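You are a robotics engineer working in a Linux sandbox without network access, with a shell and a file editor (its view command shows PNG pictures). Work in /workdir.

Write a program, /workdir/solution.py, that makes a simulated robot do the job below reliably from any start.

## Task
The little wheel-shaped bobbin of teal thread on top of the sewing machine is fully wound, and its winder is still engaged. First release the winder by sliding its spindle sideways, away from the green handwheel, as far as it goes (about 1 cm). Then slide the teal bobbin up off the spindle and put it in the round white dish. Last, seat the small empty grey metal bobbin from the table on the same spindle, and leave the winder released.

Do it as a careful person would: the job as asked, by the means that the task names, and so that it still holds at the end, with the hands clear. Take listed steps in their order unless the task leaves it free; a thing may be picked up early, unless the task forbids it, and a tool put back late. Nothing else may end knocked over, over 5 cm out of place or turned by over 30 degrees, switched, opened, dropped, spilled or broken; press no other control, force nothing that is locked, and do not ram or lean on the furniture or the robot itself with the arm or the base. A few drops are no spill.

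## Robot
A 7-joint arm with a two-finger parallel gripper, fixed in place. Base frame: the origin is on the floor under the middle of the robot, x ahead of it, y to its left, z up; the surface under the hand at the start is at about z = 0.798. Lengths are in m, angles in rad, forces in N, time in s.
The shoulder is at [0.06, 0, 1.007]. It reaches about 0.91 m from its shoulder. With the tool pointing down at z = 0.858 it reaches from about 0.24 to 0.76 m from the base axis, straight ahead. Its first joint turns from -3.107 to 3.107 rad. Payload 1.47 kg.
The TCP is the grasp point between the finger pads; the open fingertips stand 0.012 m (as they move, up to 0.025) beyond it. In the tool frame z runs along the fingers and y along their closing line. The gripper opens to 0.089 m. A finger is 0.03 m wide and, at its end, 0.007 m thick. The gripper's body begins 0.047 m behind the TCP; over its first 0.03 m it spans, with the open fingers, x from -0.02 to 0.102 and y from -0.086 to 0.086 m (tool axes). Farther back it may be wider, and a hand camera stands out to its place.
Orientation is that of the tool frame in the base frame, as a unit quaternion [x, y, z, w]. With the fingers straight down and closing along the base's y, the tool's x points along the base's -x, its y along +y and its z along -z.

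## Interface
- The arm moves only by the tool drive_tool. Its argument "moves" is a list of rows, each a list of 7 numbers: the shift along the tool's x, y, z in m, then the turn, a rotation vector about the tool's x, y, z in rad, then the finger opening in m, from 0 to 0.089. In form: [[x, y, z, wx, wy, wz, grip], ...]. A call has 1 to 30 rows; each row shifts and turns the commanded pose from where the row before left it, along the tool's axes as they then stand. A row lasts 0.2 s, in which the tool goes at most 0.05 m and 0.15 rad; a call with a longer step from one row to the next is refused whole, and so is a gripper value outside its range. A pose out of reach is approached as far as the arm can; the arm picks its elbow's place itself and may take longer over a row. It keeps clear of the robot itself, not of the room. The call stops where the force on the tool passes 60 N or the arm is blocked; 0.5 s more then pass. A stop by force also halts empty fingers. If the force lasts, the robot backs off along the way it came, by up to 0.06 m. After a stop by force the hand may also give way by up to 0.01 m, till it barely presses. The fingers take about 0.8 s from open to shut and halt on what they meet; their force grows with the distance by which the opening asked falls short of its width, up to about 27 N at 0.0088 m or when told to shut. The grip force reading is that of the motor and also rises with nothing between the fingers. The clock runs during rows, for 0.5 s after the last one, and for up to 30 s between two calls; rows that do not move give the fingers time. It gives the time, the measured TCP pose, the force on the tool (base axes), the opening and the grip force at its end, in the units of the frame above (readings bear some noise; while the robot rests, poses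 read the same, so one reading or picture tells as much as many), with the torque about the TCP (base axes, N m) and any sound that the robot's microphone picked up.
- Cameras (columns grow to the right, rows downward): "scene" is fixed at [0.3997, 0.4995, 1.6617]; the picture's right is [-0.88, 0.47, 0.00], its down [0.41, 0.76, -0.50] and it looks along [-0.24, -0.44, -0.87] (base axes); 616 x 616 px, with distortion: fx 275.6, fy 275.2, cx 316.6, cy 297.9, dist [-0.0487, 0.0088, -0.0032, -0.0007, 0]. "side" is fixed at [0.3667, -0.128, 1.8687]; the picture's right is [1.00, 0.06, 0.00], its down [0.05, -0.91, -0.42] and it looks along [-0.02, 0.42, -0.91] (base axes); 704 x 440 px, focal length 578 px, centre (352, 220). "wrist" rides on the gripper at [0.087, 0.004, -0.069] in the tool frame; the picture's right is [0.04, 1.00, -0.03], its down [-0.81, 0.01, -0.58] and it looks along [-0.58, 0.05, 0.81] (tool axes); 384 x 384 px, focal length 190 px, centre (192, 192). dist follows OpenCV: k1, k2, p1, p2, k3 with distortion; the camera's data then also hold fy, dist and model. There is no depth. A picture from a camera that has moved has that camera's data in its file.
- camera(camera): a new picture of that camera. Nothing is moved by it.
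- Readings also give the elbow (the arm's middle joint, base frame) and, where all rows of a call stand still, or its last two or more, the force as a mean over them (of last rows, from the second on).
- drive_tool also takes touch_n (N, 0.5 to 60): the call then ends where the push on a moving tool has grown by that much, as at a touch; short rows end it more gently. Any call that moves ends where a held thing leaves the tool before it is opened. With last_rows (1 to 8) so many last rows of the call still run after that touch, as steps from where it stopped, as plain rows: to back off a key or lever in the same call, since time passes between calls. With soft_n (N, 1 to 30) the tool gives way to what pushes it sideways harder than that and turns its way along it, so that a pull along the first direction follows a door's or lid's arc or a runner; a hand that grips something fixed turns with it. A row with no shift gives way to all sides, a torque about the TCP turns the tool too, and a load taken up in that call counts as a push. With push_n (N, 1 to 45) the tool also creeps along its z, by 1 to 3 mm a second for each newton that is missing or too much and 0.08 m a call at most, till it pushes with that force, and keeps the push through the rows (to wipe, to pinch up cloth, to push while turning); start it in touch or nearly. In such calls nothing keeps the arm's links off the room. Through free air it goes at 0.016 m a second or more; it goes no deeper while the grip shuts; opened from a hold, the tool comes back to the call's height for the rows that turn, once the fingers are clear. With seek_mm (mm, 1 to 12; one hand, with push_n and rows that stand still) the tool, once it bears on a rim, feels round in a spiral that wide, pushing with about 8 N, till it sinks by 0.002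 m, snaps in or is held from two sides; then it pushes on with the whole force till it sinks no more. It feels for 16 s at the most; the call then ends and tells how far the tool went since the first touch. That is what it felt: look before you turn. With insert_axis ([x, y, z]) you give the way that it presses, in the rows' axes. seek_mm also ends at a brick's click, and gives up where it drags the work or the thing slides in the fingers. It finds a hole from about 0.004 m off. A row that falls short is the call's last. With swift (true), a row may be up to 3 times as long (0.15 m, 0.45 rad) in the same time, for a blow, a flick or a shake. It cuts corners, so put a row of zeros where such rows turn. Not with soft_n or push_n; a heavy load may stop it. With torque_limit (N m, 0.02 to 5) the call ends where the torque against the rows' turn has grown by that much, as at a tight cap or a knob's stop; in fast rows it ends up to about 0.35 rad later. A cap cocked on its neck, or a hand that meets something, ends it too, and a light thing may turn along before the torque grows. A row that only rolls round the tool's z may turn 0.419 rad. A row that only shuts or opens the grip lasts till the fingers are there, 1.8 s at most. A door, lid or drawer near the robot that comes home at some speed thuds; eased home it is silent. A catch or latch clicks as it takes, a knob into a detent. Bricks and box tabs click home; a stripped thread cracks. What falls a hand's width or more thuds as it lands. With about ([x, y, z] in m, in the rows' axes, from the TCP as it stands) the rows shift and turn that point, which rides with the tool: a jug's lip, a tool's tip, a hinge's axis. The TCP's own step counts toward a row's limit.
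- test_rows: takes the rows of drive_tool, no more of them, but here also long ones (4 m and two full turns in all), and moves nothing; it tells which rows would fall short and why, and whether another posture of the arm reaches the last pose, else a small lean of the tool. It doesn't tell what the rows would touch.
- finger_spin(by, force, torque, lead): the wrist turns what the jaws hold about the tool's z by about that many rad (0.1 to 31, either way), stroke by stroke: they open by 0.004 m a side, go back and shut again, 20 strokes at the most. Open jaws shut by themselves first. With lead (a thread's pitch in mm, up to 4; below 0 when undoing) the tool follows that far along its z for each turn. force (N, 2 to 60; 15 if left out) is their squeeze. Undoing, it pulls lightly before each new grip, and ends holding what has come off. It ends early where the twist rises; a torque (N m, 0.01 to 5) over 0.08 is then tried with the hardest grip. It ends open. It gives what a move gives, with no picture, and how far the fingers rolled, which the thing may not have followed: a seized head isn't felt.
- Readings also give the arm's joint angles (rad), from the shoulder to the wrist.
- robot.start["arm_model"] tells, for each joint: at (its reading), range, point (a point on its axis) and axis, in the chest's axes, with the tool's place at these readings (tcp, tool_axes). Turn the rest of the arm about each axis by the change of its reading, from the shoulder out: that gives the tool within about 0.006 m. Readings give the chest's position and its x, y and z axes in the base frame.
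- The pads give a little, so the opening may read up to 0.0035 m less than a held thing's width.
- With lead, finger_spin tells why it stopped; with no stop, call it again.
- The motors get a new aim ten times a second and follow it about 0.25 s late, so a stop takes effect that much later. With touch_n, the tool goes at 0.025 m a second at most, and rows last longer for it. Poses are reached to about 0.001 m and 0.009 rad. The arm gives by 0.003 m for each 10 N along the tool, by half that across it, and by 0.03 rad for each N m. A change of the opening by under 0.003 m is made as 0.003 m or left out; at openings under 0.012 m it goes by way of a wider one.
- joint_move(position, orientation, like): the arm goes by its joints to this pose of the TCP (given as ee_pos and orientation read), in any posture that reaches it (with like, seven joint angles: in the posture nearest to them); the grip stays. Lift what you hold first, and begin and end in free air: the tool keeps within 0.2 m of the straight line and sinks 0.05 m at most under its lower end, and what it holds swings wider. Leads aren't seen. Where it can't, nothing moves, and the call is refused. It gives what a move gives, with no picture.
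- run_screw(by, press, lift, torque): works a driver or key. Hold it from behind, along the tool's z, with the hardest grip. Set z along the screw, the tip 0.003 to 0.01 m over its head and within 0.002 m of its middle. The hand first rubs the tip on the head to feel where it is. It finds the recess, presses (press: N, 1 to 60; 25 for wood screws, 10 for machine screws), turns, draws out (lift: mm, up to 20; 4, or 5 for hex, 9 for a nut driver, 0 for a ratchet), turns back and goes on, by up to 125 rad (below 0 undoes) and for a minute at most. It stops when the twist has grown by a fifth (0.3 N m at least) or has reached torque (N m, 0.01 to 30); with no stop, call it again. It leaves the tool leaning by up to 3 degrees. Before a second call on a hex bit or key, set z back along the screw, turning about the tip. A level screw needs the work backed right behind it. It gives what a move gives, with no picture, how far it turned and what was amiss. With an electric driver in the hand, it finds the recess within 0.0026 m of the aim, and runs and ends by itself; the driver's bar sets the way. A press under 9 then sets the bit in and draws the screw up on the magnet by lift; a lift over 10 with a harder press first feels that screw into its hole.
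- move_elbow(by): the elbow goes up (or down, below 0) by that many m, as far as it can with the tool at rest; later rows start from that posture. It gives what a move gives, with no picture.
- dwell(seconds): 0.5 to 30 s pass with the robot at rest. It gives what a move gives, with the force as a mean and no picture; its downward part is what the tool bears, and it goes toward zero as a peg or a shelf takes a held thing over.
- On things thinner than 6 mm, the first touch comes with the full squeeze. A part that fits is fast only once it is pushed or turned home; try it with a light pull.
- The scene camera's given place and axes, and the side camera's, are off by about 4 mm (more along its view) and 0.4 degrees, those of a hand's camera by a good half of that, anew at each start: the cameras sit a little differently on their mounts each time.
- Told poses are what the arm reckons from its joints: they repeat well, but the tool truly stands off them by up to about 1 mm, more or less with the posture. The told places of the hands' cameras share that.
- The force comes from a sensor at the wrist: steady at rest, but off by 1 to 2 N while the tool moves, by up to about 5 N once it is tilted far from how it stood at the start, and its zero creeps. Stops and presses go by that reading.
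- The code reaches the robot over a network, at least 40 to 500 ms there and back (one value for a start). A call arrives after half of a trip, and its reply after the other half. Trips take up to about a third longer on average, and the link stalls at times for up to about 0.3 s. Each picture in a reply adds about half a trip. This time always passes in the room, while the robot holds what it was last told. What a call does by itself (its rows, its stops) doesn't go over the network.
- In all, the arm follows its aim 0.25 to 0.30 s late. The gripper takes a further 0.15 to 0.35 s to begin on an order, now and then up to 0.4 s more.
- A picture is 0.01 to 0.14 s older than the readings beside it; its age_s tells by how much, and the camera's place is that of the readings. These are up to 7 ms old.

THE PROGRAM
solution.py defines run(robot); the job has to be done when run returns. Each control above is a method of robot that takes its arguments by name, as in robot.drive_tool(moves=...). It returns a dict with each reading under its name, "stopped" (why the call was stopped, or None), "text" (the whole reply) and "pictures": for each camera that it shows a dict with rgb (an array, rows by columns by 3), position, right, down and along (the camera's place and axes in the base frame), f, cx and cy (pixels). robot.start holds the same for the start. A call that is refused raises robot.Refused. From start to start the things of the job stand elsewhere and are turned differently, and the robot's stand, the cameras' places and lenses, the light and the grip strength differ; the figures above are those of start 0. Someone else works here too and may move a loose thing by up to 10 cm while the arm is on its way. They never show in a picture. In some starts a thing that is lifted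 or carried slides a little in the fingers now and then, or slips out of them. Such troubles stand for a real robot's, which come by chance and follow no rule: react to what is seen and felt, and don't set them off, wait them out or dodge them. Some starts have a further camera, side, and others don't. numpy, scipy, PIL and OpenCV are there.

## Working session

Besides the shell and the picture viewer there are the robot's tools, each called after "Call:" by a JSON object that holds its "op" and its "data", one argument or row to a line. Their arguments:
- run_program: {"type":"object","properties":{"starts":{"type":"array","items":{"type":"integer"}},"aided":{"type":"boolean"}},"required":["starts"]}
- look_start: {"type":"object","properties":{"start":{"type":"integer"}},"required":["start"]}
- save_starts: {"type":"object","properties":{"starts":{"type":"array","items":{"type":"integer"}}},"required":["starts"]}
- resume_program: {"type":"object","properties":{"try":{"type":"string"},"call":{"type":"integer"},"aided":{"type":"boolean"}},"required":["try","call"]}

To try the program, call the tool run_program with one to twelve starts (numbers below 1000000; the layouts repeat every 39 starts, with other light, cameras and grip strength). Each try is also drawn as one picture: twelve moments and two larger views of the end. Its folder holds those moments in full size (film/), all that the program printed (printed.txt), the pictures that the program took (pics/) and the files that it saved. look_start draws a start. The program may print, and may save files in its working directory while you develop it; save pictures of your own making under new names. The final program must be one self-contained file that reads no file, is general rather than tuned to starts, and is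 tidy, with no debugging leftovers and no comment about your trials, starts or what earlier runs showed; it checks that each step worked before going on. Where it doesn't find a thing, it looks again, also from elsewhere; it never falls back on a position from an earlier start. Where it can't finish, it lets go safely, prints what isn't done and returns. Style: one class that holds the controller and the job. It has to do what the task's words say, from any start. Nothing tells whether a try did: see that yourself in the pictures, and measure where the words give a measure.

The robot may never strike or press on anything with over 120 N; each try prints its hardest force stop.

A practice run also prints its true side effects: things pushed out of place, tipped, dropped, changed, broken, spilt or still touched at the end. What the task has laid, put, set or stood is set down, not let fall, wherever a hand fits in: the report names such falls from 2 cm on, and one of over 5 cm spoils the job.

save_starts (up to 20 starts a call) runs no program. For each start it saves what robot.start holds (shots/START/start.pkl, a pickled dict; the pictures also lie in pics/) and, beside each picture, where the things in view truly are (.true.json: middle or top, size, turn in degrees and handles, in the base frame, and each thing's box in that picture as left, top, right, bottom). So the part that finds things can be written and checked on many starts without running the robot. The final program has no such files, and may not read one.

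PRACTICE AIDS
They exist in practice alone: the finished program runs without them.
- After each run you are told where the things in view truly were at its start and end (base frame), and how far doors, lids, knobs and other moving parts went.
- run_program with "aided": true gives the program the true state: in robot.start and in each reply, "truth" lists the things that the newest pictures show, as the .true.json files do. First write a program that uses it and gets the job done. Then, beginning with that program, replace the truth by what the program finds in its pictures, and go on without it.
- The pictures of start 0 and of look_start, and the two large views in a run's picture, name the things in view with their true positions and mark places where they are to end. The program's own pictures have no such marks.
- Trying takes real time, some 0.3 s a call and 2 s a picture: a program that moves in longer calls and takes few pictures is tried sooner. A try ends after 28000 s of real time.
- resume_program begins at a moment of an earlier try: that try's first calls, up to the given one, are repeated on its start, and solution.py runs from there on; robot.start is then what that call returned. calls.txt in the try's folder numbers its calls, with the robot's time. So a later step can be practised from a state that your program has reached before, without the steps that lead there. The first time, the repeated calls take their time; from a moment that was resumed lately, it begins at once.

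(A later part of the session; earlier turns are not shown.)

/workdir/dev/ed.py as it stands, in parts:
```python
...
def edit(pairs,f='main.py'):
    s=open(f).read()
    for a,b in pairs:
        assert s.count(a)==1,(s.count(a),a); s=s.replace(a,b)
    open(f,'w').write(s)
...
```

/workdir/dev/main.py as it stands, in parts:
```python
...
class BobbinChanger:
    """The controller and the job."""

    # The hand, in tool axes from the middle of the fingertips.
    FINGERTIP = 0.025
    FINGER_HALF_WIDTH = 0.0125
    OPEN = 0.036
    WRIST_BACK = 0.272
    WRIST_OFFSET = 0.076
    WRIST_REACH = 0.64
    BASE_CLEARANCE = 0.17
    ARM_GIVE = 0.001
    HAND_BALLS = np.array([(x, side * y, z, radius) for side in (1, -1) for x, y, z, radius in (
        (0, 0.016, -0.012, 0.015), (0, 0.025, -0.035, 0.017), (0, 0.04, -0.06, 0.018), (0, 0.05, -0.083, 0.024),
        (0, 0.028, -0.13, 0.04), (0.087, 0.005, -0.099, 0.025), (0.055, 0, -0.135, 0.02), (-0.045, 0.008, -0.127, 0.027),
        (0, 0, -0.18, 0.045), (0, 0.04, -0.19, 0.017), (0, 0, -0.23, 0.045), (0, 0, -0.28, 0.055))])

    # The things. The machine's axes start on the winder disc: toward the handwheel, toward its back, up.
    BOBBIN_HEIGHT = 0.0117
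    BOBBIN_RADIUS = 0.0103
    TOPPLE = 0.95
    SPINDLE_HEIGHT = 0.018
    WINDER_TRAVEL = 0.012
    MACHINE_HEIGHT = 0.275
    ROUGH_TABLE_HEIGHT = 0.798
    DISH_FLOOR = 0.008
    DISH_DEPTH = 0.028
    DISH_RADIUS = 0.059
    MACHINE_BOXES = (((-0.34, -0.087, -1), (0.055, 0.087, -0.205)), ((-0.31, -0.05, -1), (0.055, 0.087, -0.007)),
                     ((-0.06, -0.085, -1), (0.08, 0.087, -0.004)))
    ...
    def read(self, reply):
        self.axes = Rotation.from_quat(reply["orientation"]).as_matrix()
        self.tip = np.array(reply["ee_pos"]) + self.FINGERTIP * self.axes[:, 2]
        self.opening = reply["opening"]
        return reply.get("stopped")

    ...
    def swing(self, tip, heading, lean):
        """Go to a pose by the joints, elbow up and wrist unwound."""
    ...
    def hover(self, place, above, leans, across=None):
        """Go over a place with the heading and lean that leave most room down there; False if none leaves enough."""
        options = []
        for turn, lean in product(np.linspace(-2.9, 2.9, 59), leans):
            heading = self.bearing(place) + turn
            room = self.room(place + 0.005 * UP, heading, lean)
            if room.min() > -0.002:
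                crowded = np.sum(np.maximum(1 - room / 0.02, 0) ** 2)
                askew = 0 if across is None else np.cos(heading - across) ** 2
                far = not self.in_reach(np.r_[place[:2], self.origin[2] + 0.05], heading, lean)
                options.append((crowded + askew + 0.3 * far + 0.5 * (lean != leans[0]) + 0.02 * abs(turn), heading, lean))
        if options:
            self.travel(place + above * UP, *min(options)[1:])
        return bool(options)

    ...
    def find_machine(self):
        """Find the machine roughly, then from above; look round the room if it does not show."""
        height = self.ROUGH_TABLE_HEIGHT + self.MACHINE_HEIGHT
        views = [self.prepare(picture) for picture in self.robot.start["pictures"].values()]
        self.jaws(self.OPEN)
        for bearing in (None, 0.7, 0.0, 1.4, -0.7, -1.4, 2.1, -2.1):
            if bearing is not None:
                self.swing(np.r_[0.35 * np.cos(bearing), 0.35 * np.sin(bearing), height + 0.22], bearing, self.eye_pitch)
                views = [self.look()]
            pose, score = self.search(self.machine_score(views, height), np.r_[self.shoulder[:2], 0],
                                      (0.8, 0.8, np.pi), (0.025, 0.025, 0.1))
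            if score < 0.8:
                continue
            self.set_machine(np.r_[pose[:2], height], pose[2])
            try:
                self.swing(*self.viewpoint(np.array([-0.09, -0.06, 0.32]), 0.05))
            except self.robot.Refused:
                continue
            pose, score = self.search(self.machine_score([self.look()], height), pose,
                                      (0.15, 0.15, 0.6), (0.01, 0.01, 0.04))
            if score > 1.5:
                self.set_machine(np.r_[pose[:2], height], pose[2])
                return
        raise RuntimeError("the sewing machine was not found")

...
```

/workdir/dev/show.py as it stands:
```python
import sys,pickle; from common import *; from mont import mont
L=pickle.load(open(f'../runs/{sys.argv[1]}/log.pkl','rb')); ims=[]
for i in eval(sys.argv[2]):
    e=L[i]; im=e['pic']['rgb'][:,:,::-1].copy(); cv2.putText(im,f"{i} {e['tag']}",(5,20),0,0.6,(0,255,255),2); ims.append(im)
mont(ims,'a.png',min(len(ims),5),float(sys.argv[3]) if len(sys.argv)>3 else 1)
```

```bash
cd /workdir/dev && sed -n '/PIC 54 /,/PIC 90 /p' ../runs/030_start84/log.txt | grep -v -E "survey|find_dish|spot_dish" | cut -c1-150; python3 show.py 030_start84 "[56,57,58,70,71,72,84,85,86]"
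```

```text
   PIC 54 ('b', 'm[-133.8 -106.1 -264. ]', 90) ('e', 'm[  12.9 -291.  -268. ]', 0) 0.0
   drive t=356 m[-257.7 -245.   -74. ] err [-0.4  0.7 -0.3] F [-0.1, -0.2, -0.3] q4 2.45 op 0.036  
   PIC 55 ('b', 'm[-133.8 -106.1 -264. ]', 90) ('e', 'm[  12.9 -291.  -268. ]', 0) 0.0
  >spot_bobbin . m[-199.8 -218.7   40.6] 0.18 0.33 .
   <search ['spot_bobbin'] m[-134.9  -97.8   40.6] SCORE 0.14
   <search ['spot_bobbin'] m[-132.1 -101.2   40.6] SCORE 0.39
  <spot_bobbin  m[-132.1 -101.2 -262.7] flat=0
  >close_in m[-132.1 -101.2 -262.7] False
   drive t=358 m[-257.  -244.2   76.3] err [0.7 0.8 0.8] F [-0.5, 0.3, -0.1] q4 1.983 op 0.036  
   drive t=365 m[-132.7 -101.6   74.3] err [-0.6 -0.4 -1.3] F [-0.5, 0.1, -0.2] q4 1.859 op 0.036  
   drive t=367 m[-130.9 -101.3 -143.8] err [ 1.3 -0.   0.6] F [-0.2, 0.0, -0.2] q4 2.442 op 0.036  
   heading 2.9/-0.30/0 0 [0.852, -0.264, 0.141, 2.442, -0.073, 0.677, -2.817]
   PIC 56 ('b', 'm[-133.8 -106.1 -264. ]', 90) ('e', 'm[  12.9 -291.  -268. ]', 0) 0.0
   <search ['close_in'] m[-136.9 -112.8 -262.7] SCORE 0.14
   <search ['close_in'] m[-132.1 -101.6 -262.7] SCORE 0.43
   drive t=374 m[-131.4 -101.1 -222.9] err [ 0.7  0.1 -0.1] F [-0.3, 0.1, 0.1] q4 2.555 op 0.036 6 
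   PIC 57 ('b', 'm[-133.8 -106.1 -264. ]', 90) ('e', 'm[  12.9 -291.  -268. ]', 0) 0.0
   <search ['close_in'] m[-140.1 -100.4 -262.7] SCORE 0.11
   <search ['close_in'] m[-130.5  -97.2 -262.7] SCORE 0.58
   drive t=381 m[-131.2 -103.1 -248.7] err [ 0.9 -1.8  0.1] F [-0.1, 0.1, 0.3] q4 2.578 op 0.036 6 
  <close_in  m[-132.1 -101.2 -262.7] flat=0
  >pick_up m[-132.1 -101.2 -262.7] False True
   drive t=386 m[-131.4 -102.  -270.5] err [ 0.7 -0.8 14.3] F [-0.1, 0.5, 0.5] q4 2.585 op 0.036 2.5 STOP
   >note_felt_height m[-131.4 -102.  -262.5]
   <note_felt_height  None
   drive t=387 m[-131.6 -101.9 -269.5] err [-0.1  0.   0.3] F [-0.3, 0.2, 0.2] q4 2.585 op 0.036  
   jaws 0 0.0216 [-0.3, 0.1, 0.3]
   PIC 58 ('b', 'm[-132.4 -106.1 -264. ]', 90) ('e', 'm[  12.9 -291.  -268. ]', 0) 0.0
   <search ['pick_up'] m[-130.1  -96.3 -262.5] SCORE 0.01
   drive t=390 m[-131.8 -102.2 -239.7] err [-0.2 -0.3 -0.3] F [-0.2, 0.1, -0.1] q4 2.566 op 0.0216  
  <pick_up  True held [-7.4 -1.1 -4.9]
  >put_down
     drive t=393 m[-131.1 -102.1   75.3] err [ 0.7  0.1 -0.3] F [-0.2, 0.1, -0.7] q4 1.854 op 0.0216  
     drive t=399 m[  12.4 -246.5   74.7] err [-0.2 -0.2 -0.9] F [-0.4, 0.3, -0.2] q4 2.131 op 0.0216  
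     drive t=400 m[  12.5 -246.3   46.7] err [-0.2  0.   0.4] F [0.3, 0.1, -0.2] q4 2.231 op 0.0216  
     PIC 59 ('b', 'm[  12.5 -244.3   54. ]', 111) ('e', 'm[  12.9 -291.  -268. ]', 0) 0.0
     drive t=402 m[-107.5 -246.1   46.6] err [-0.2 -0.1  0.2] F [0.0, -0.2, -0.1] q4 2.232 op 0.0216  
     PIC 60 ('b', 'm[-107.8 -244.5   53. ]', 111) ('e', 'm[  12.9 -291.  -268. ]', 0) 0.0
   drive t=404 m[-107.5 -246.    75.2] err [-0.   0.2 -0.4] F [-0.2, 0.0, 0.0] q4 2.133 op 0.0216  
   drive t=407 m[  10.5 -178.7   75.7] err [0.2 0.6 0.1] F [-0.2, 0.1, 0.0] q4 2.065 op 0.0216  
   drive t=410 m[   9.1 -181.1 -224.8] err [-1.2 -1.9 -0.4] F [-0.2, 0.2, -0.3] q4 2.669 op 0.012  
   heading 1.1/0.65/17 175 [0.707, -0.237, -0.417, 2.669, 0.831, 0.778, -2.056]
   drive t=415 m[  10.7 -179.2 -265.3] err [ 0.4  0.1 21.1] F [0.0, 0.0, 0.5] q4 2.658 op 0.012 2.5 STOP
   jaws 0.036 0.036 [0.1, 0.2, -0.1]
  <put_down  None
 <fetch  None
   drive t=419 m[   9.1 -180.1   75.3] err [-1.7 -0.8 -0.3] F [-0.3, 0.3, -0.4] q4 2.073 op 0.036  
   drive t=422 m[  13.  -246.2   76.6] err [0.3 0.1 1. ] F [-0.1, -0.3, 0.2] q4 2.126 op 0.036  
   drive t=423 m[  12.7 -246.3   45.8] err [ 0.1  0.1 -0.5] F [-0.5, 0.0, 0.0] q4 2.229 op 0.036  
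   PIC 61 ('b', 'm[  11. -182. -264.]', 90) ('e', 'm[  12.9 -291.  -268. ]', 0) 0.0
   drive t=425 m[-106.9 -246.4   45.8] err [ 0.4 -0.4 -0.5] F [-0.1, 0.3, -0.5] q4 2.239 op 0.036  
   PIC 62 ('b', 'm[  11. -182. -264.]', 90) ('e', 'm[  12.9 -291.  -268. ]', 0) 0.0
 >fetch
   drive t=426 m[-106.6 -246.3   75.5] err [ 0.3  0.1 -0. ] F [-0.6, 0.2, 0.3] q4 2.128 op 0.036  
   drive t=429 m[ 142.7 -247.4   75.4] err [ 0.  -0.7 -0.2] F [-0.3, 0.1, -0.3] q4 1.997 op 0.036  
   drive t=431 m[ 142.8 -246.5  -73.5] err [0.2 0.2 0.2] F [0.0, 0.3, 0.1] q4 2.463 op 0.036  
   PIC 63 ('b', 'm[  11. -182. -264.]', 90) ('e', 'm[  12.9 -291.  -268. ]', 0) 0.0
   drive t=433 m[  22.4 -246.8  -74.9] err [-0.3 -0.4 -1.2] F [-0.1, 0.1, 0.0] q4 2.613 op 0.036  
   PIC 64 ('b', 'm[  11. -182. -264.]', 90) ('e', 'm[  12.9 -291.  -268. ]', 0) 0.0
  >spot_bobbin . m[  80.2 -219.4   40.6] 0.18 0.33 .
   <search ['spot_bobbin'] m[  12.8 -291.2   40.6] SCORE 0.49
  <spot_bobbin  m[  12.8 -291.2 -262.7] flat=1
  >close_in m[  12.8 -291.2 -262.7] True
   drive t=436 m[  23.1 -247.2   75.5] err [ 0.7 -0.5 -0. ] F [-0.1, 0.4, -0.3] q4 2.122 op 0.036  
   drive t=437 m[  12.6 -290.4   75.8] err [-0.2  0.8  0.2] F [-0.2, 0.4, 0.3] q4 1.984 op 0.036  
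   drive t=440 m[  13.9 -292.6 -145. ] err [ 1.  -1.4 -0.6] F [0.0, 0.2, 0.1] q4 2.688 op 0.036  
   heading 0.0/0.00/23 168 [0.225, -0.763, 0.255, 2.688, 0.183, 1.21, -0.178]
   PIC 65 ('b', 'm[  11. -182. -264.]', 90) ('e', 'm[  12.9 -291.  -268. ]', 0) 0.0
   <search ['close_in'] m[  13.5 -291.  -262.7] SCORE 0.47
   drive t=446 m[  13.1 -292.3 -222.6] err [-0.3 -1.3  0.1] F [-0.4, 0.3, 0.1] q4 2.859 op 0.036 6 
   PIC 66 ('b', 'm[  11. -182. -264.]', 90) ('e', 'm[  12.9 -291.  -268. ]', 0) 0.0
   <search ['close_in'] m[  13.5 -290.9 -262.7] SCORE 0.54
   drive t=453 m[  13.9 -291.8 -249.5] err [ 0.4 -0.9 -0.8] F [-0.3, 0.4, 0.1] q4 2.899 op 0.036 6 
  <close_in  m[  13.5 -290.9 -262.7] flat=1
  >pick_up m[  13.5 -290.9 -262.7] True True
   drive t=459 m[  13.5 -291.7 -274.9] err [ 0.  -0.8  9.8] F [0.0, 0.2, 0.3] q4 2.93 op 0.036 2.5 STOP
   >note_felt_height m[  13.5 -291.7 -263.2]
   <note_felt_height  None
   drive t=460 m[  13.5 -291.9 -273.8] err [ 0.  -0.2  0.4] F [-0.2, 0.0, -0.2] q4 2.932 op 0.036  
   PIC 67 ('b', 'm[  11. -182. -264.]', 90) ('e', 'm[  12.9 -291.  -268. ]', 0) 0.0
   <search ['pick_up'] m[  13.2 -291.7 -263.2] SCORE 0.52
   <has_thread ['pick_up'] False
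  <pick_up  False held [-7.4 -1.1 -4.9]
   drive t=463 m[  12.4 -292.9   75.4] err [-1.1 -1.  -0.2] F [-0.3, 0.2, 0.0] q4 1.99 op 0.036  
   drive t=465 m[ 142.8 -245.9   75.5] err [ 0.1  0.7 -0.1] F [-0.1, -0.1, 0.0] q4 1.995 op 0.036  
   drive t=467 m[ 141.5 -247.   -74.6] err [-1.2 -0.3 -0.9] F [-0.3, 0.1, -0.3] q4 2.466 op 0.036  
   PIC 68 ('b', 'm[  11. -182. -264.]', 90) ('e', 'm[  12.9 -291.  -268. ]', 0) 0.0
   drive t=468 m[  22.9 -246.2  -73.8] err [ 0.2  0.1 -0.1] F [-0.2, 0.0, -0.1] q4 2.613 op 0.036  
   PIC 69 ('b', 'm[  11. -182. -264.]', 90) ('e', 'm[  12.9 -291.  -268. ]', 0) 0.0
  >spot_bobbin . m[  80.2 -219.4   40.6] 0.18 0.33 .
   <search ['spot_bobbin'] m[  15.  -178.8   40.6] SCORE 0.19
   <search ['spot_bobbin'] m[  12.9 -183.8   40.6] SCORE 0.48
  <spot_bobbin  m[  12.9 -183.8 -262.7] flat=0
  >close_in m[  12.9 -183.8 -262.7] False
   drive t=471 m[  23.7 -246.    76. ] err [0.8 0.2 0.5] F [-0.2, -0.3, 0.3] q4 2.117 op 0.036  
   drive t=474 m[  11.8 -182.9   75.7] err [-1.1  0.9  0.2] F [-0.4, 0.1, 0.0] q4 1.593 op 0.036  
   drive t=477 m[  11.  -184.9 -144. ] err [-1.8 -1.1  0.5] F [0.0, -0.1, -0.2] q4 2.253 op 0.036  
   heading -1.1/-0.30/20 169 [0.063, -0.192, 0.363, 2.253, 0.319, 1.276, 0.778]
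   PIC 70 ('b', 'm[  11. -182. -264.]', 90) ('e', 'm[  12.9 -291.  -268. ]', 0) 0.0
   <search ['close_in'] m[  15.3 -181.3 -262.7] SCORE 0.26
   <search ['close_in'] m[  10.7 -187.4 -262.7] SCORE 0.45
   drive t=484 m[  12.2 -184.5 -223.5] err [-0.6 -0.7 -0.7] F [0.0, 0.0, 0.0] q4 2.381 op 0.036 6 
   PIC 71 ('b', 'm[  11. -182. -264.]', 90) ('e', 'm[  12.9 -291.  -268. ]', 0) 0.0
   <search ['close_in'] m[  16.1 -182.4 -262.7] SCORE 0.14
   <search ['close_in'] m[  10.4 -189.6 -262.7] SCORE 0.46
   drive t=490 m[  13.  -184.  -249.6] err [ 0.1 -0.2 -0.8] F [-0.2, 0.1, 0.0] q4 2.407 op 0.036 6 
  <close_in  m[  12.9 -183.8 -262.7] flat=0
  >pick_up m[  12.9 -183.8 -262.7] False True
   drive t=495 m[  13.2 -183.9 -270.4] err [ 0.4 -0.1 14.4] F [0.0, 0.0, 0.2] q4 2.423 op 0.036 2.5 STOP
   >note_felt_height m[  13.2 -183.9 -262.4]
   <note_felt_height  None
   drive t=496 m[  13.  -183.9 -269.5] err [-0.2 -0.1  0.2] F [-0.1, -0.2, 0.0] q4 2.423 op 0.036  
   jaws 0 0.0228 [-0.1, 0.0, 0.1]
   PIC 72 ('b', 'm[  11.6 -184.1 -264. ]', 90) ('e', 'm[  12.9 -291.  -268. ]', 0) 0.0
   <search ['pick_up'] m[  13.6 -179.4 -262.4] SCORE 0.11
   drive t=500 m[  13.1 -184.2 -239.9] err [ 0.1 -0.3 -0.4] F [-0.2, 0.0, -0.4] q4 2.402 op 0.0228  
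  <pick_up  True held [-0.4 -4.2 -7.3]
  >put_down
     drive t=502 m[  12.7 -186.    76. ] err [-0.5 -1.8  0.5] F [0.0, 0.1, -0.5] q4 1.602 op 0.0221  
     drive t=506 m[  13.1 -246.    74.7] err [ 0.4  0.3 -0.9] F [-0.3, 0.0, -0.6] q4 2.135 op 0.012  
     drive t=507 m[  12.2 -246.3   47.3] err [-0.4  0.1  1. ] F [-0.2, 0.2, 0.0] q4 2.231 op 0.012  
     PIC 73 ('b', 'm[  12.4 -248.5   49. ]', 91) ('e', 'm[  12.9 -291.  -268. ]', 0) 0.0
     drive t=508 m[-107.  -245.5   46. ] err [ 0.3  0.5 -0.3] F [0.3, 0.0, 0.0] q4 2.238 op 0.012  
     PIC 74 ('b', 'm[-107.1 -248.1   48. ]', 91) ('e', 'm[  12.9 -291.  -268. ]', 0) 0.0
   drive t=510 m[-106.5 -246.    75.5] err [ 0.5 -0.5 -0.1] F [-0.2, 0.1, -0.3] q4 2.136 op 0.012  
   drive t=513 m[   9.3 -178.4   75.9] err [-1.1  0.8  0.3] F [-0.1, 0.1, 0.0] q4 2.073 op 0.0115  
   drive t=516 m[  10.3 -179.5 -225.4] err [-0.1 -0.2 -1. ] F [0.4, 0.0, -0.1] q4 2.667 op 0.0115  
   heading 1.1/0.65/18 173 [0.873, -0.251, -0.585, 2.667, 0.789, 0.75, -2.03]
   drive t=521 m[  10.1 -178.9 -264.7] err [-0.3  0.4 21.8] F [0.0, 0.0, 0.3] q4 2.662 op 0.0115 2.5 STOP
   jaws 0.036 0.036 [-0.1, 0.0, -0.2]
  <put_down  None
 <fetch  None
   drive t=525 m[   9.7 -179.4   75.8] err [-0.3 -0.5  0.3] F [-0.1, 0.2, 0.0] q4 2.073 op 0.036  
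   drive t=528 m[  12.8 -245.9   75.7] err [0.2 0.5 0.1] F [-0.1, 0.3, 0.0] q4 2.129 op 0.036  
   drive t=529 m[  12.3 -246.5   46.7] err [-0.4 -0.2  0.4] F [-0.1, -0.2, 0.1] q4 2.236 op 0.036  
   PIC 75 ('b', 'm[  12.4 -180.6 -264. ]', 90) ('e', 'm[  12.9 -291.  -268. ]', 0) 0.0
   drive t=531 m[-107.9 -246.4   46.7] err [-0.6 -0.4  0.4] F [0.0, 0.0, -0.2] q4 2.239 op 0.036  
   PIC 76 ('b', 'm[  12.4 -180.6 -264. ]', 90) ('e', 'm[  12.9 -291.  -268. ]', 0) 0.0
 >fetch
   drive t=532 m[-106.5 -246.6   74.6] err [ 1.4 -0.2 -1. ] F [-0.1, 0.2, -0.2] q4 2.131 op 0.036  
   drive t=535 m[ 143.1 -246.    74.7] err [ 0.4  0.7 -0.8] F [-0.3, -0.1, 0.0] q4 1.995 op 0.036  
   drive t=536 m[ 141.5 -246.2  -73.1] err [-1.2  0.4  0.6] F [0.2, -0.5, -0.2] q4 2.466 op 0.036  
   PIC 77 ('b', 'm[  12.4 -180.6 -264. ]', 90) ('e', 'm[  12.9 -291.  -268. ]', 0) 0.0
   drive t=538 m[  22.4 -246.4  -73.7] err [-0.3 -0.  -0. ] F [-0.3, 0.4, 0.1] q4 2.616 op 0.036  
   PIC 78 ('b', 'm[  12.4 -180.6 -264. ]', 90) ('e', 'm[  12.9 -291.  -268. ]', 0) 0.0
  >spot_bobbin . m[  80.2 -219.4   40.6] 0.18 0.33 .
   <search ['spot_bobbin'] m[  12.8 -291.2   40.6] SCORE 0.51
  <spot_bobbin  m[  12.8 -291.2 -262.7] flat=1
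  >close_in m[  12.8 -291.2 -262.7] True
   drive t=541 m[  23.2 -246.3   74.4] err [ 0.9  0.1 -1.1] F [-0.3, 0.4, -0.6] q4 2.124 op 0.036  
   drive t=542 m[  12.  -290.7   76. ] err [-0.9  0.5  0.4] F [-0.1, 0.3, -0.4] q4 1.981 op 0.036  
   drive t=545 m[  13.  -290.5 -145. ] err [ 0.2  0.7 -0.6] F [-0.1, 0.1, -0.3] q4 2.684 op 0.036  
   heading 0.0/0.00/23 172 [0.3, -0.744, 0.194, 2.684, 0.14, 1.197, -0.134]
   PIC 79 ('b', 'm[  12.4 -180.6 -264. ]', 90) ('e', 'm[  12.9 -291.  -268. ]', 0) 0.0
   <search ['close_in'] m[  13.8 -290.6 -262.7] SCORE 0.46
   drive t=552 m[  13.5 -290.3 -222.7] err [-0.3  0.3  0. ] F [-0.4, 0.3, -0.2] q4 2.859 op 0.036 6 
   PIC 80 ('b', 'm[  12.4 -180.6 -264. ]', 90) ('e', 'm[  12.9 -291.  -268. ]', 0) 0.0
   <search ['close_in'] m[  13.5 -290.7 -262.7] SCORE 0.55
   drive t=559 m[  13.4 -290.7 -250. ] err [-0.1 -0.  -1.3] F [-0.2, 0.3, -0.3] q4 2.899 op 0.036 6 
  <close_in  m[  13.5 -290.7 -262.7] flat=1
  >pick_up m[  13.5 -290.7 -262.7] True True
   drive t=564 m[  13.5 -290.2 -274.9] err [0.1 0.5 9.8] F [-0.4, -0.3, 0.1] q4 2.929 op 0.036 2.5 STOP
   >note_felt_height m[  13.5 -290.2 -263.2]
   <note_felt_height  None
   drive t=565 m[  13.6 -290.6 -274.6] err [ 0.  -0.4 -0.4] F [-0.4, 0.5, -0.3] q4 2.936 op 0.036  
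   PIC 81 ('b', 'm[  12.4 -180.6 -264. ]', 90) ('e', 'm[  12.9 -291.  -268. ]', 0) 0.0
   <search ['pick_up'] m[  13.5 -291.5 -263.2] SCORE 0.54
   <has_thread ['pick_up'] False
  <pick_up  False held [-0.4 -4.2 -7.3]
   drive t=568 m[  13.8 -289.9   76.3] err [0.2 0.7 0.7] F [-0.3, 0.1, -0.5] q4 1.981 op 0.036  
   drive t=570 m[ 142.7 -246.6   75. ] err [ 0.   0.1 -0.5] F [-0.1, 0.0, -0.3] q4 1.991 op 0.036  
   drive t=572 m[ 142.5 -247.   -73.1] err [-0.1 -0.4  0.5] F [-0.3, 0.2, -0.2] q4 2.466 op 0.036  
   PIC 82 ('b', 'm[  12.4 -180.6 -264. ]', 90) ('e', 'm[  12.9 -291.  -268. ]', 0) 0.0
   drive t=574 m[  22.9 -246.7  -74.8] err [ 0.2 -0.4 -1.1] F [-0.2, 0.0, 0.2] q4 2.618 op 0.036  
   PIC 83 ('b', 'm[  12.4 -180.6 -264. ]', 90) ('e', 'm[  12.9 -291.  -268. ]', 0) 0.0
  >spot_bobbin . m[  80.2 -219.4   40.6] 0.18 0.33 .
   <search ['spot_bobbin'] m[  16.1 -177.2   40.6] SCORE 0.22
   <search ['spot_bobbin'] m[  14.6 -182.6   40.6] SCORE 0.53
  <spot_bobbin  m[  14.6 -182.6 -262.7] flat=0
  >close_in m[  14.6 -182.6 -262.7] False
   drive t=576 m[  23.4 -246.8   75.4] err [ 0.5 -0.1 -0.1] F [-0.2, 0.1, -0.1] q4 2.124 op 0.036  
   drive t=580 m[  14.1 -182.5   77.1] err [-0.6  0.1  1.6] F [-0.3, -0.2, 0.2] q4 1.59 op 0.036  
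   drive t=582 m[  14.4 -182.5 -145.4] err [-0.3  0.1 -1. ] F [-0.1, -0.2, -0.3] q4 2.246 op 0.036  
   heading -1.1/-0.30/18 170 [0.11, -0.176, 0.314, 2.246, 0.309, 1.269, 0.789]
   PIC 84 ('b', 'm[  12.4 -180.6 -264. ]', 90) ('e', 'm[  12.9 -291.  -268. ]', 0) 0.0
   <search ['close_in'] m[  16.3 -180.3 -262.7] SCORE 0.27
   <search ['close_in'] m[  11.7 -186.2 -262.7] SCORE 0.44
   drive t=589 m[  14.8 -182.4 -224.5] err [ 0.1  0.2 -1.7] F [-0.1, -0.1, -0.2] q4 2.37 op 0.036 6 
   PIC 85 ('b', 'm[  12.4 -180.6 -264. ]', 90) ('e', 'm[  12.9 -291.  -268. ]', 0) 0.0
   <search ['close_in'] m[  17.2 -180.8 -262.7] SCORE 0.12
   <search ['close_in'] m[  12.1 -188.3 -262.7] SCORE 0.50
   drive t=596 m[  14.  -182.1 -248.8] err [-0.7  0.5 -0.1] F [-0.2, 0.1, -0.3] q4 2.407 op 0.036 6 
  <close_in  m[  14.6 -182.6 -262.7] flat=0
  >pick_up m[  14.6 -182.6 -262.7] False True
   drive t=601 m[  15.4 -182.3 -270.4] err [ 0.7  0.3 14.4] F [-0.3, -0.2, 0.3] q4 2.416 op 0.036 2.5 STOP
   >note_felt_height m[  15.4 -182.3 -262.4]
   <note_felt_height  None
   drive t=602 m[  15.1 -182.2 -269.5] err [-0.3  0.1  0.2] F [-0.1, -0.1, -0.1] q4 2.414 op 0.036  
   jaws 0 0.0228 [0.1, 0.2, -0.1]
   PIC 86 ('b', 'm[  12.4 -182.  -264. ]', 90) ('e', 'm[  12.9 -291.  -268. ]', 0) 0.0
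   <search ['pick_up'] m[  12.2 -178.9 -262.4] SCORE 0.13
   drive t=605 m[  14.9 -182.7 -239.6] err [-0.2 -0.7 -0.2] F [0.2, 0.0, -0.8] q4 2.389 op 0.0228  
  <pick_up  True held [-4.  -3.8 -6.1]
  >put_down
     drive t=608 m[  16.3 -183.1   75.3] err [ 1.4 -0.4 -0.2] F [-0.3, -0.2, -0.6] q4 1.597 op 0.0228  
     drive t=611 m[  11.9 -246.1   75.7] err [-0.8  0.2  0.1] F [-0.1, 0.7, -0.9] q4 2.129 op 0.0228  
     drive t=612 m[  12.6 -246.1   46.7] err [-0.   0.3  0.4] F [-0.3, 0.3, -0.7] q4 2.236 op 0.0228  
     PIC 87 ('b', 'm[  12.4 -249.9   50. ]', 65) ('e', 'm[  12.9 -291.  -268. ]', 0) 0.0
     drive t=614 m[-107.4 -246.    45.3] err [-0.  0. -1.] F [0.0, 0.3, -0.6] q4 2.239 op 0.0228  
     PIC 88 ('b', 'm[-107.9 -250.2   50. ]', 65) ('e', 'm[  12.9 -291.  -268. ]', 0) 0.0
   drive t=615 m[-107.5 -246.1   76. ] err [-0.1 -0.1  0.5] F [-0.2, 0.4, -0.6] q4 2.133 op 0.0228  
   drive t=618 m[  10.4 -179.4   75.5] err [ 0.1 -0.2 -0. ] F [-0.2, 0.1, -0.2] q4 2.025 op 0.0228  
   drive t=621 m[  11.4 -180.7 -224.6] err [ 1.  -1.4 -0.1] F [0.0, 0.0, -0.5] q4 2.616 op 0.0228  
   heading 1.2/0.65/19 176 [0.937, -0.216, -0.665, 2.616, 0.733, 0.822, -2.077]
   drive t=626 m[  10.4 -179.8 -263.9] err [ 0.  -0.5 22.5] F [0.2, 0.3, 0.0] q4 2.615 op 0.0228 2.5 STOP
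   jaws 0.036 0.0355 [0.3, 0.2, -0.1]
  <put_down  None
 <fetch  None
   drive t=630 m[   7.8 -179.8   75.9] err [-2.4 -0.2  0.4] F [-0.1, 0.3, -0.4] q4 2.028 op 0.0355  
   drive t=633 m[  12.8 -246.2   75.4] err [ 0.2  0.1 -0.1] F [-0.3, 0.6, -0.4] q4 2.128 op 0.0355  
   drive t=634 m[  13.  -246.2   47.2] err [0.3 0.1 0.8] F [-0.2, 0.0, -0.6] q4 2.234 op 0.0355  
   PIC 89 ('b', 'm[  23.8 -179.4 -268. ]', 0) ('e', 'm[  12.9 -291.  -268. ]', 0) 0.0
   drive t=636 m[-107.9 -246.1   46.2] err [-0.6 -0.1 -0.1] F [-0.1, 0.2, -0.5] q4 2.243 op 0.0355  
   PIC 90 ('b', 'm[  23.8 -179.4 -268. ]', 0) ('e', 'm[  12.9 -291.  -268. ]', 0) 0.0
```

View /workdir/dev/a.png

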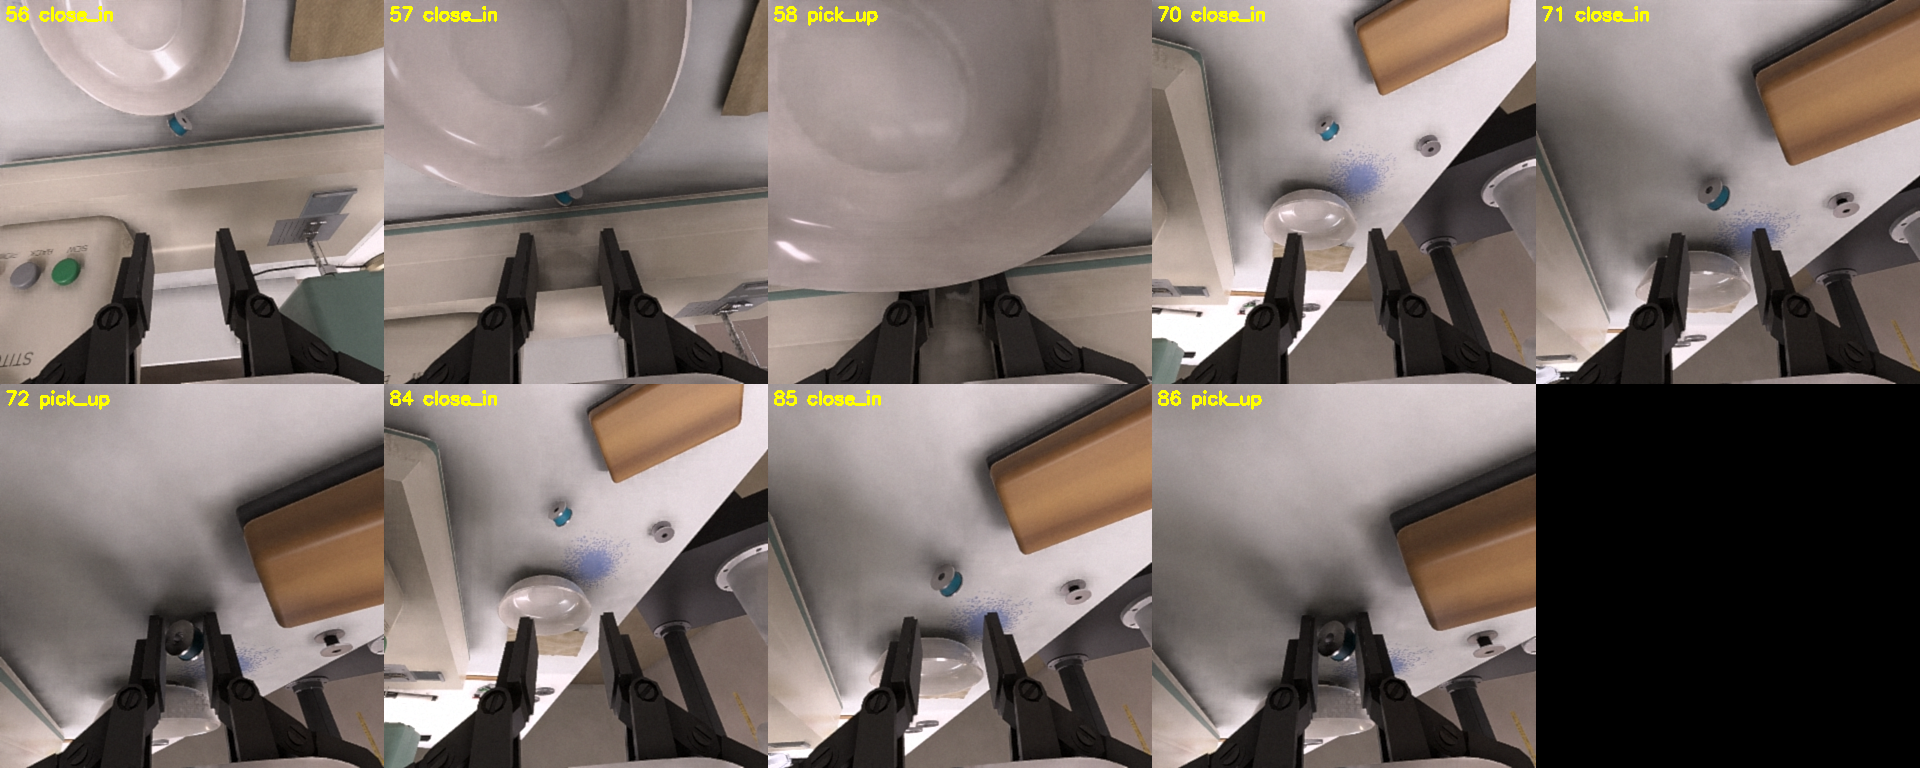

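```bash
cd /workdir/runs && grep -l "left the tool" */log.txt; for d in $(grep -l "left the tool" */log.txt | xargs -n1 dirname); do echo $d $(grep -c "def hook" $d/solution.py); done; cd ../dev; awk '{ if (length($0)>120) print NR": "length($0) }' main.py; wc -l main.py; cat ed.py
```

```text
014_start21/log.txt
022_start41/log.txt
022_start61/log.txt
025_start50/log.txt
026_start55/log.txt
027_start61/log.txt
027_start65/log.txt
030_start84/log.txt
014_start21 0
022_start41 1
022_start61 1
025_start50 0
026_start55 0
027_start61 0
027_start65 0
030_start84 1
32: 121
216: 122
374: 121
739 main.py
import re
def edit(pairs,f='main.py'):
    s=open(f).read()
    for a,b in pairs:
        assert s.count(a)==1,(s.count(a),a); s=s.replace(a,b)
    open(f,'w').write(s)
def method(name,text,f='main.py'):
    s=open(f).read(); m=re.search(r'    def %s\(.*?\n(?=\n    (def |@|# -)|\n\ndef )'%name,s,re.S); assert m,name
    open(f,'w').write(s[:m.start()]+text.strip('\n')+'\n'+s[m.end():])
```

```bash
cd /workdir/runs && for d in 014_start21 025_start50 026_start55 027_start61 027_start65; do echo == $d; grep -B7 -A3 "left the tool" $d/log.txt | cut -c1-140; done
```

```text
== 014_start21
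   <search ['spot_dish'] m[-149.1 -170.3 -267.7   -1.3] SCORE 0.60
  <spot_dish  True
  drive t=65 m[-148.8 -171.  -218.2] err [ 0.3 -0.7 -0.5] F [-0.4, -0.3, 0.1] op 0.0204  
  PIC 10 ('b', 'm[-147.  -171.3 -221. ]', 1) ('e', 'm[ -26.1 -277.2 -269. ]', 0) 0.0
  >spot_dish . m[-149.1 -170.3 -267.7] 0.02 0.0015 0.27
   <search ['spot_dish'] m[-149.7 -170.5 -267.7   -2. ] SCORE 0.48
  <spot_dish  True
  TEXT stopped in row 2: the held thing left the tool; the commanded pose is now the measured one []
  drive t=66 m[-149.3 -170.1 -250.6] err [0.4 0.4 1.1] F [0.1, -0.3, 0.4] op 0.0  STOP
  jaws 0 0.0 [0.1, -0.4, 0.4]
  drive t=68 m[-149.8 -171.  -251.9] err [-0.1 -0.5 -0.2] F [0.2, -0.4, 0.2] op 0.0  
== 025_start50
   drive t=113 m[  74.3 -190.3 -273.4] err [-0.1 -0.2  0. ] F [0.2, -0.2, -0.1] q4 2.602 op 0.0357  
   PIC 18 ('b', 'm[-117.2 -243.2 -262. ]', 0) ('e', 'm[  73.1 -191.5 -269. ]', 0) 0.0
   <search ['pick_up'] m[  72.6 -190.8 -262.4] SCORE 0.55
   <has_thread ['pick_up'] False
   jaws 0 0.0204 [0.2, -0.3, 0.0]
   PIC 19 ('b', 'm[-117.2 -243.2 -262. ]', 0) ('e', 'm[  74.5 -191.4 -269. ]', 0) 0.0
   <search ['pick_up'] m[  73.4 -191.4 -262.4] SCORE 0.54
   TEXT stopped in row 4: the held thing left the tool; the commanded pose is now the measured one []
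   drive t=116 m[  74.3 -190.6 -243. ] err [ 0.2 -0.5  0.4] F [0.4, -0.3, -0.1] q4 2.581 op 0.0  STOP
   jaws 0 0.0 [0.4, -0.5, -0.2]
   drive t=117 m[  74.3 -190.7 -243. ] err [ 0.2 -0.5  0.4] F [0.6, -0.4, -0.3] q4 2.581 op 0.0  
== 026_start55
  drive t=159 m[-11.8  -0.5  31.2] err [ 0.3 -0.2  0. ] F [-0.2, 0.0, 0.2] q4 1.23 op 0.0107  
  >push_home m[-12.4  -0.2  11.3] [   -0.    -0. -1000.] .
   drive t=162 m[-12.1  -0.2  24.8] err [-0.3  0.3 30.5] F [-0.2, 0.2, 0.4] q4 1.276 op 0.0107 10 STOP
   drive t=165 m[-11.8   0.1  23.2] err [ 0.4  0.4 34.9] F [-0.2, -0.4, 1.1] q4 1.283 op 0.0107 16 STOP
   drive t=169 m[-11.8   0.2  20.8] err [ 0.   0.  46.5] F [0.5, 0.4, 2.1] q4 1.3 op 0.0107 30 STOP
   drive t=174 m[-12.2   0.8  11.1] err [-0.4  0.6 46.9] F [-0.9, -0.4, 3.4] q4 1.374 op 0.0055 40 STOP
  <push_home  True
  TEXT stopped in row 1: the held thing left the tool; the commanded pose is now the measured one []
  drive t=175 m[-11.3   0.9  11.1] err [ 0.9  0.1 -1.5] F [-0.4, -0.3, 1.1] q4 1.328 op 0.0107  STOP
  jaws 0.0105 0.0107 [-0.1, -0.1, 0.3]
  drive t=177 m[-12.5   0.3  12.3] err [-0.4 -0.4 -0.3] F [0.0, 0.2, 0.2] q4 1.326 op 0.0107  
== 027_start61
  drive t=145 m[-12.4   0.3  34.2] err [-0.3  0.1 -0.1] F [0.1, -0.1, 0.3] q4 0.927 op 0.0105  
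  >push_home m[-12.1   0.2  14.3] [   -0.    -0. -1000.] .
   drive t=149 m[-12.1  -0.8  23.4] err [ 0.3 -1.1 26.1] F [0.2, -1.0, 1.7] q4 0.998 op 0.0105 10 STOP
   drive t=153 m[-12.4  -0.2  22.5] err [-0.3  0.6 31.2] F [0.0, -1.0, 1.5] q4 1.031 op 0.0105 16 STOP
   drive t=158 m[-12.2   0.7  19.3] err [ 0.2  0.8 41.9] F [-0.1, -1.4, 1.8] q4 1.08 op 0.0109 30 STOP
   drive t=164 m[-11.4   2.   12.7] err [ 0.9  1.4 45.4] F [0.0, 0.1, 0.2] q4 1.157 op 0.0203 40 STOP
  <push_home  True
  TEXT stopped in row 1: the held thing left the tool; the commanded pose is now the measured one []
  drive t=165 m[-11.7   2.3  14.3] err [-0.4  0.2 -0.4] F [0.1, -0.3, 0.7] q4 1.063 op 0.0109  STOP
  jaws 0.0105 0.0109 [-0.1, -0.1, 0.2]
  drive t=167 m[-11.9   1.9  14.5] err [-0.6 -0.1 -0.2] F [-0.3, -0.2, 0.3] q4 1.016 op 0.0109  
== 027_start65
  drive t=46 m[-12.3   2.4  16.9] err [-0.4  0.3 -0.5] F [0.5, -0.2, -0.7] q4 1.157 op 0.0212  
  drive t=47 m[-12.9   2.   21.1] err [-0.6 -0.3  0.2] F [0.7, 0.1, -0.8] q4 1.138 op 0.0212  
  drive t=49 m[-12.2   2.2  24.9] err [ 0.7  0.1 -0.2] F [0.4, -0.2, -1.0] q4 1.121 op 0.0212  
  drive t=51 m[-12.3   2.2  29.5] err [-0.1  0.1  0.6] F [0.5, 0.5, -0.6] q4 1.093 op 0.0212  
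  drive t=52 m[-11.7   1.8  33.6] err [ 0.  -0.2  0.1] F [0.4, -0.3, -0.3] q4 1.086 op 0.0212  
 <pull_off  None
 >find_disc .
  TEXT stopped in row 2: the held thing left the tool; the commanded pose is now the measured one []
  drive t=54 m[-22.1 -27.7  35.1] err [-0.1  0.2  0.2] F [0.5, 0.0, -0.3] q4 1.267 op 0.0  STOP
  jaws 0 0.0 [0.6, 0.1, -0.4]
  drive t=56 m[-21.9 -27.6  35.1] err [0.1 0.3 0.2] F [0.4, -0.1, -0.2] q4 1.267 op 0.0  
```

```bash
cd /workdir/dev && cp main.py main_v8.py && python3 - <<'EOF'
from ed import *
edit([
('''    # The hand, in tool axes from the middle of the fingertips.
    FINGERTIP = 0.025
    FINGER_HALF_WIDTH = 0.0125
    OPEN = 0.036
    WRIST_BACK = 0.272
    WRIST_OFFSET = 0.076
    WRIST_REACH = 0.64
    BASE_CLEARANCE = 0.17
    ARM_GIVE = 0.001
    HAND_BALLS = np.array([(x, side * y, z, radius) for side in (1, -1) for x, y, z, radius in (
        (0, 0.016, -0.012, 0.015), (0, 0.025, -0.035, 0.017), (0, 0.04, -0.06, 0.018), (0, 0.05, -0.083, 0.024),
        (0, 0.028, -0.13, 0.04), (0.087, 0.005, -0.099, 0.025), (0.055, 0, -0.135, 0.02), (-0.045, 0.008, -0.127, 0.027),
        (0, 0, -0.18, 0.045), (0, 0.04, -0.19, 0.017), (0, 0, -0.23, 0.045), (0, 0, -0.28, 0.055))])
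''','''    # The robot.
    FINGERTIP = 0.025  # beyond the TCP, at the openings used here
    FINGER_HALF_WIDTH = 0.0125
    OPEN = 0.036  # the opening that passes round a bobbin
    WRIST_BACK = 0.272  # from the fingertips to the wrist's bend, along the tool
    WRIST_OFFSET = 0.076  # and across it
    WRIST_REACH = 0.64  # from the shoulder, with the elbow still bent
    BASE_CLEARANCE = 0.17
    ARM_GIVE = 0.001  # stroke allowed for each newton of a push

    # The hand as balls (x, y, z, radius), in tool axes from the middle of the fingertips.
    HAND_BALLS = np.array([(x, side * y, z, radius) for side in (1, -1) for x, y, z, radius in (
        (0, 0.016, -0.012, 0.015), (0, 0.025, -0.035, 0.017), (0, 0.04, -0.06, 0.018),
        (0, 0.05, -0.083, 0.024), (0, 0.028, -0.13, 0.04), (0.087, 0.005, -0.099, 0.025),
        (0.055, 0, -0.135, 0.02), (-0.045, 0.008, -0.127, 0.027), (0, 0, -0.18, 0.045),
        (0, 0.04, -0.19, 0.017), (0, 0, -0.23, 0.045), (0, 0, -0.28, 0.055))])
'''),
('''    TOPPLE = 0.95
''','''    TOPPLE = 0.95  # the tilt from which a bobbin standing on its rims falls flat
'''),
('''                self.swing(np.r_[0.35 * np.cos(bearing), 0.35 * np.sin(bearing), height + 0.22], bearing, self.eye_pitch)
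''','''                lookout = np.r_[0.35 * np.cos(bearing), 0.35 * np.sin(bearing), height + 0.22]
                self.swing(lookout, bearing, self.eye_pitch)
'''),
('''                options.append((crowded + askew + 0.3 * far + 0.5 * (lean != leans[0]) + 0.02 * abs(turn), heading, lean))
''','''                cost = crowded + askew + 0.3 * far + 0.5 * (lean != leans[0]) + 0.02 * abs(turn)
                options.append((cost, heading, lean))
'''),
])
EOF
awk '{ if (length($0)>120) print NR": "length($0) }' main.py; python3 -m pyflakes main.py 2>/dev/null; python3 -c "import ast;ast.parse(open('main.py').read())"; cp main.py ../solution.py; wc -l ../solution.py
```

```text
744 ../solution.py
```

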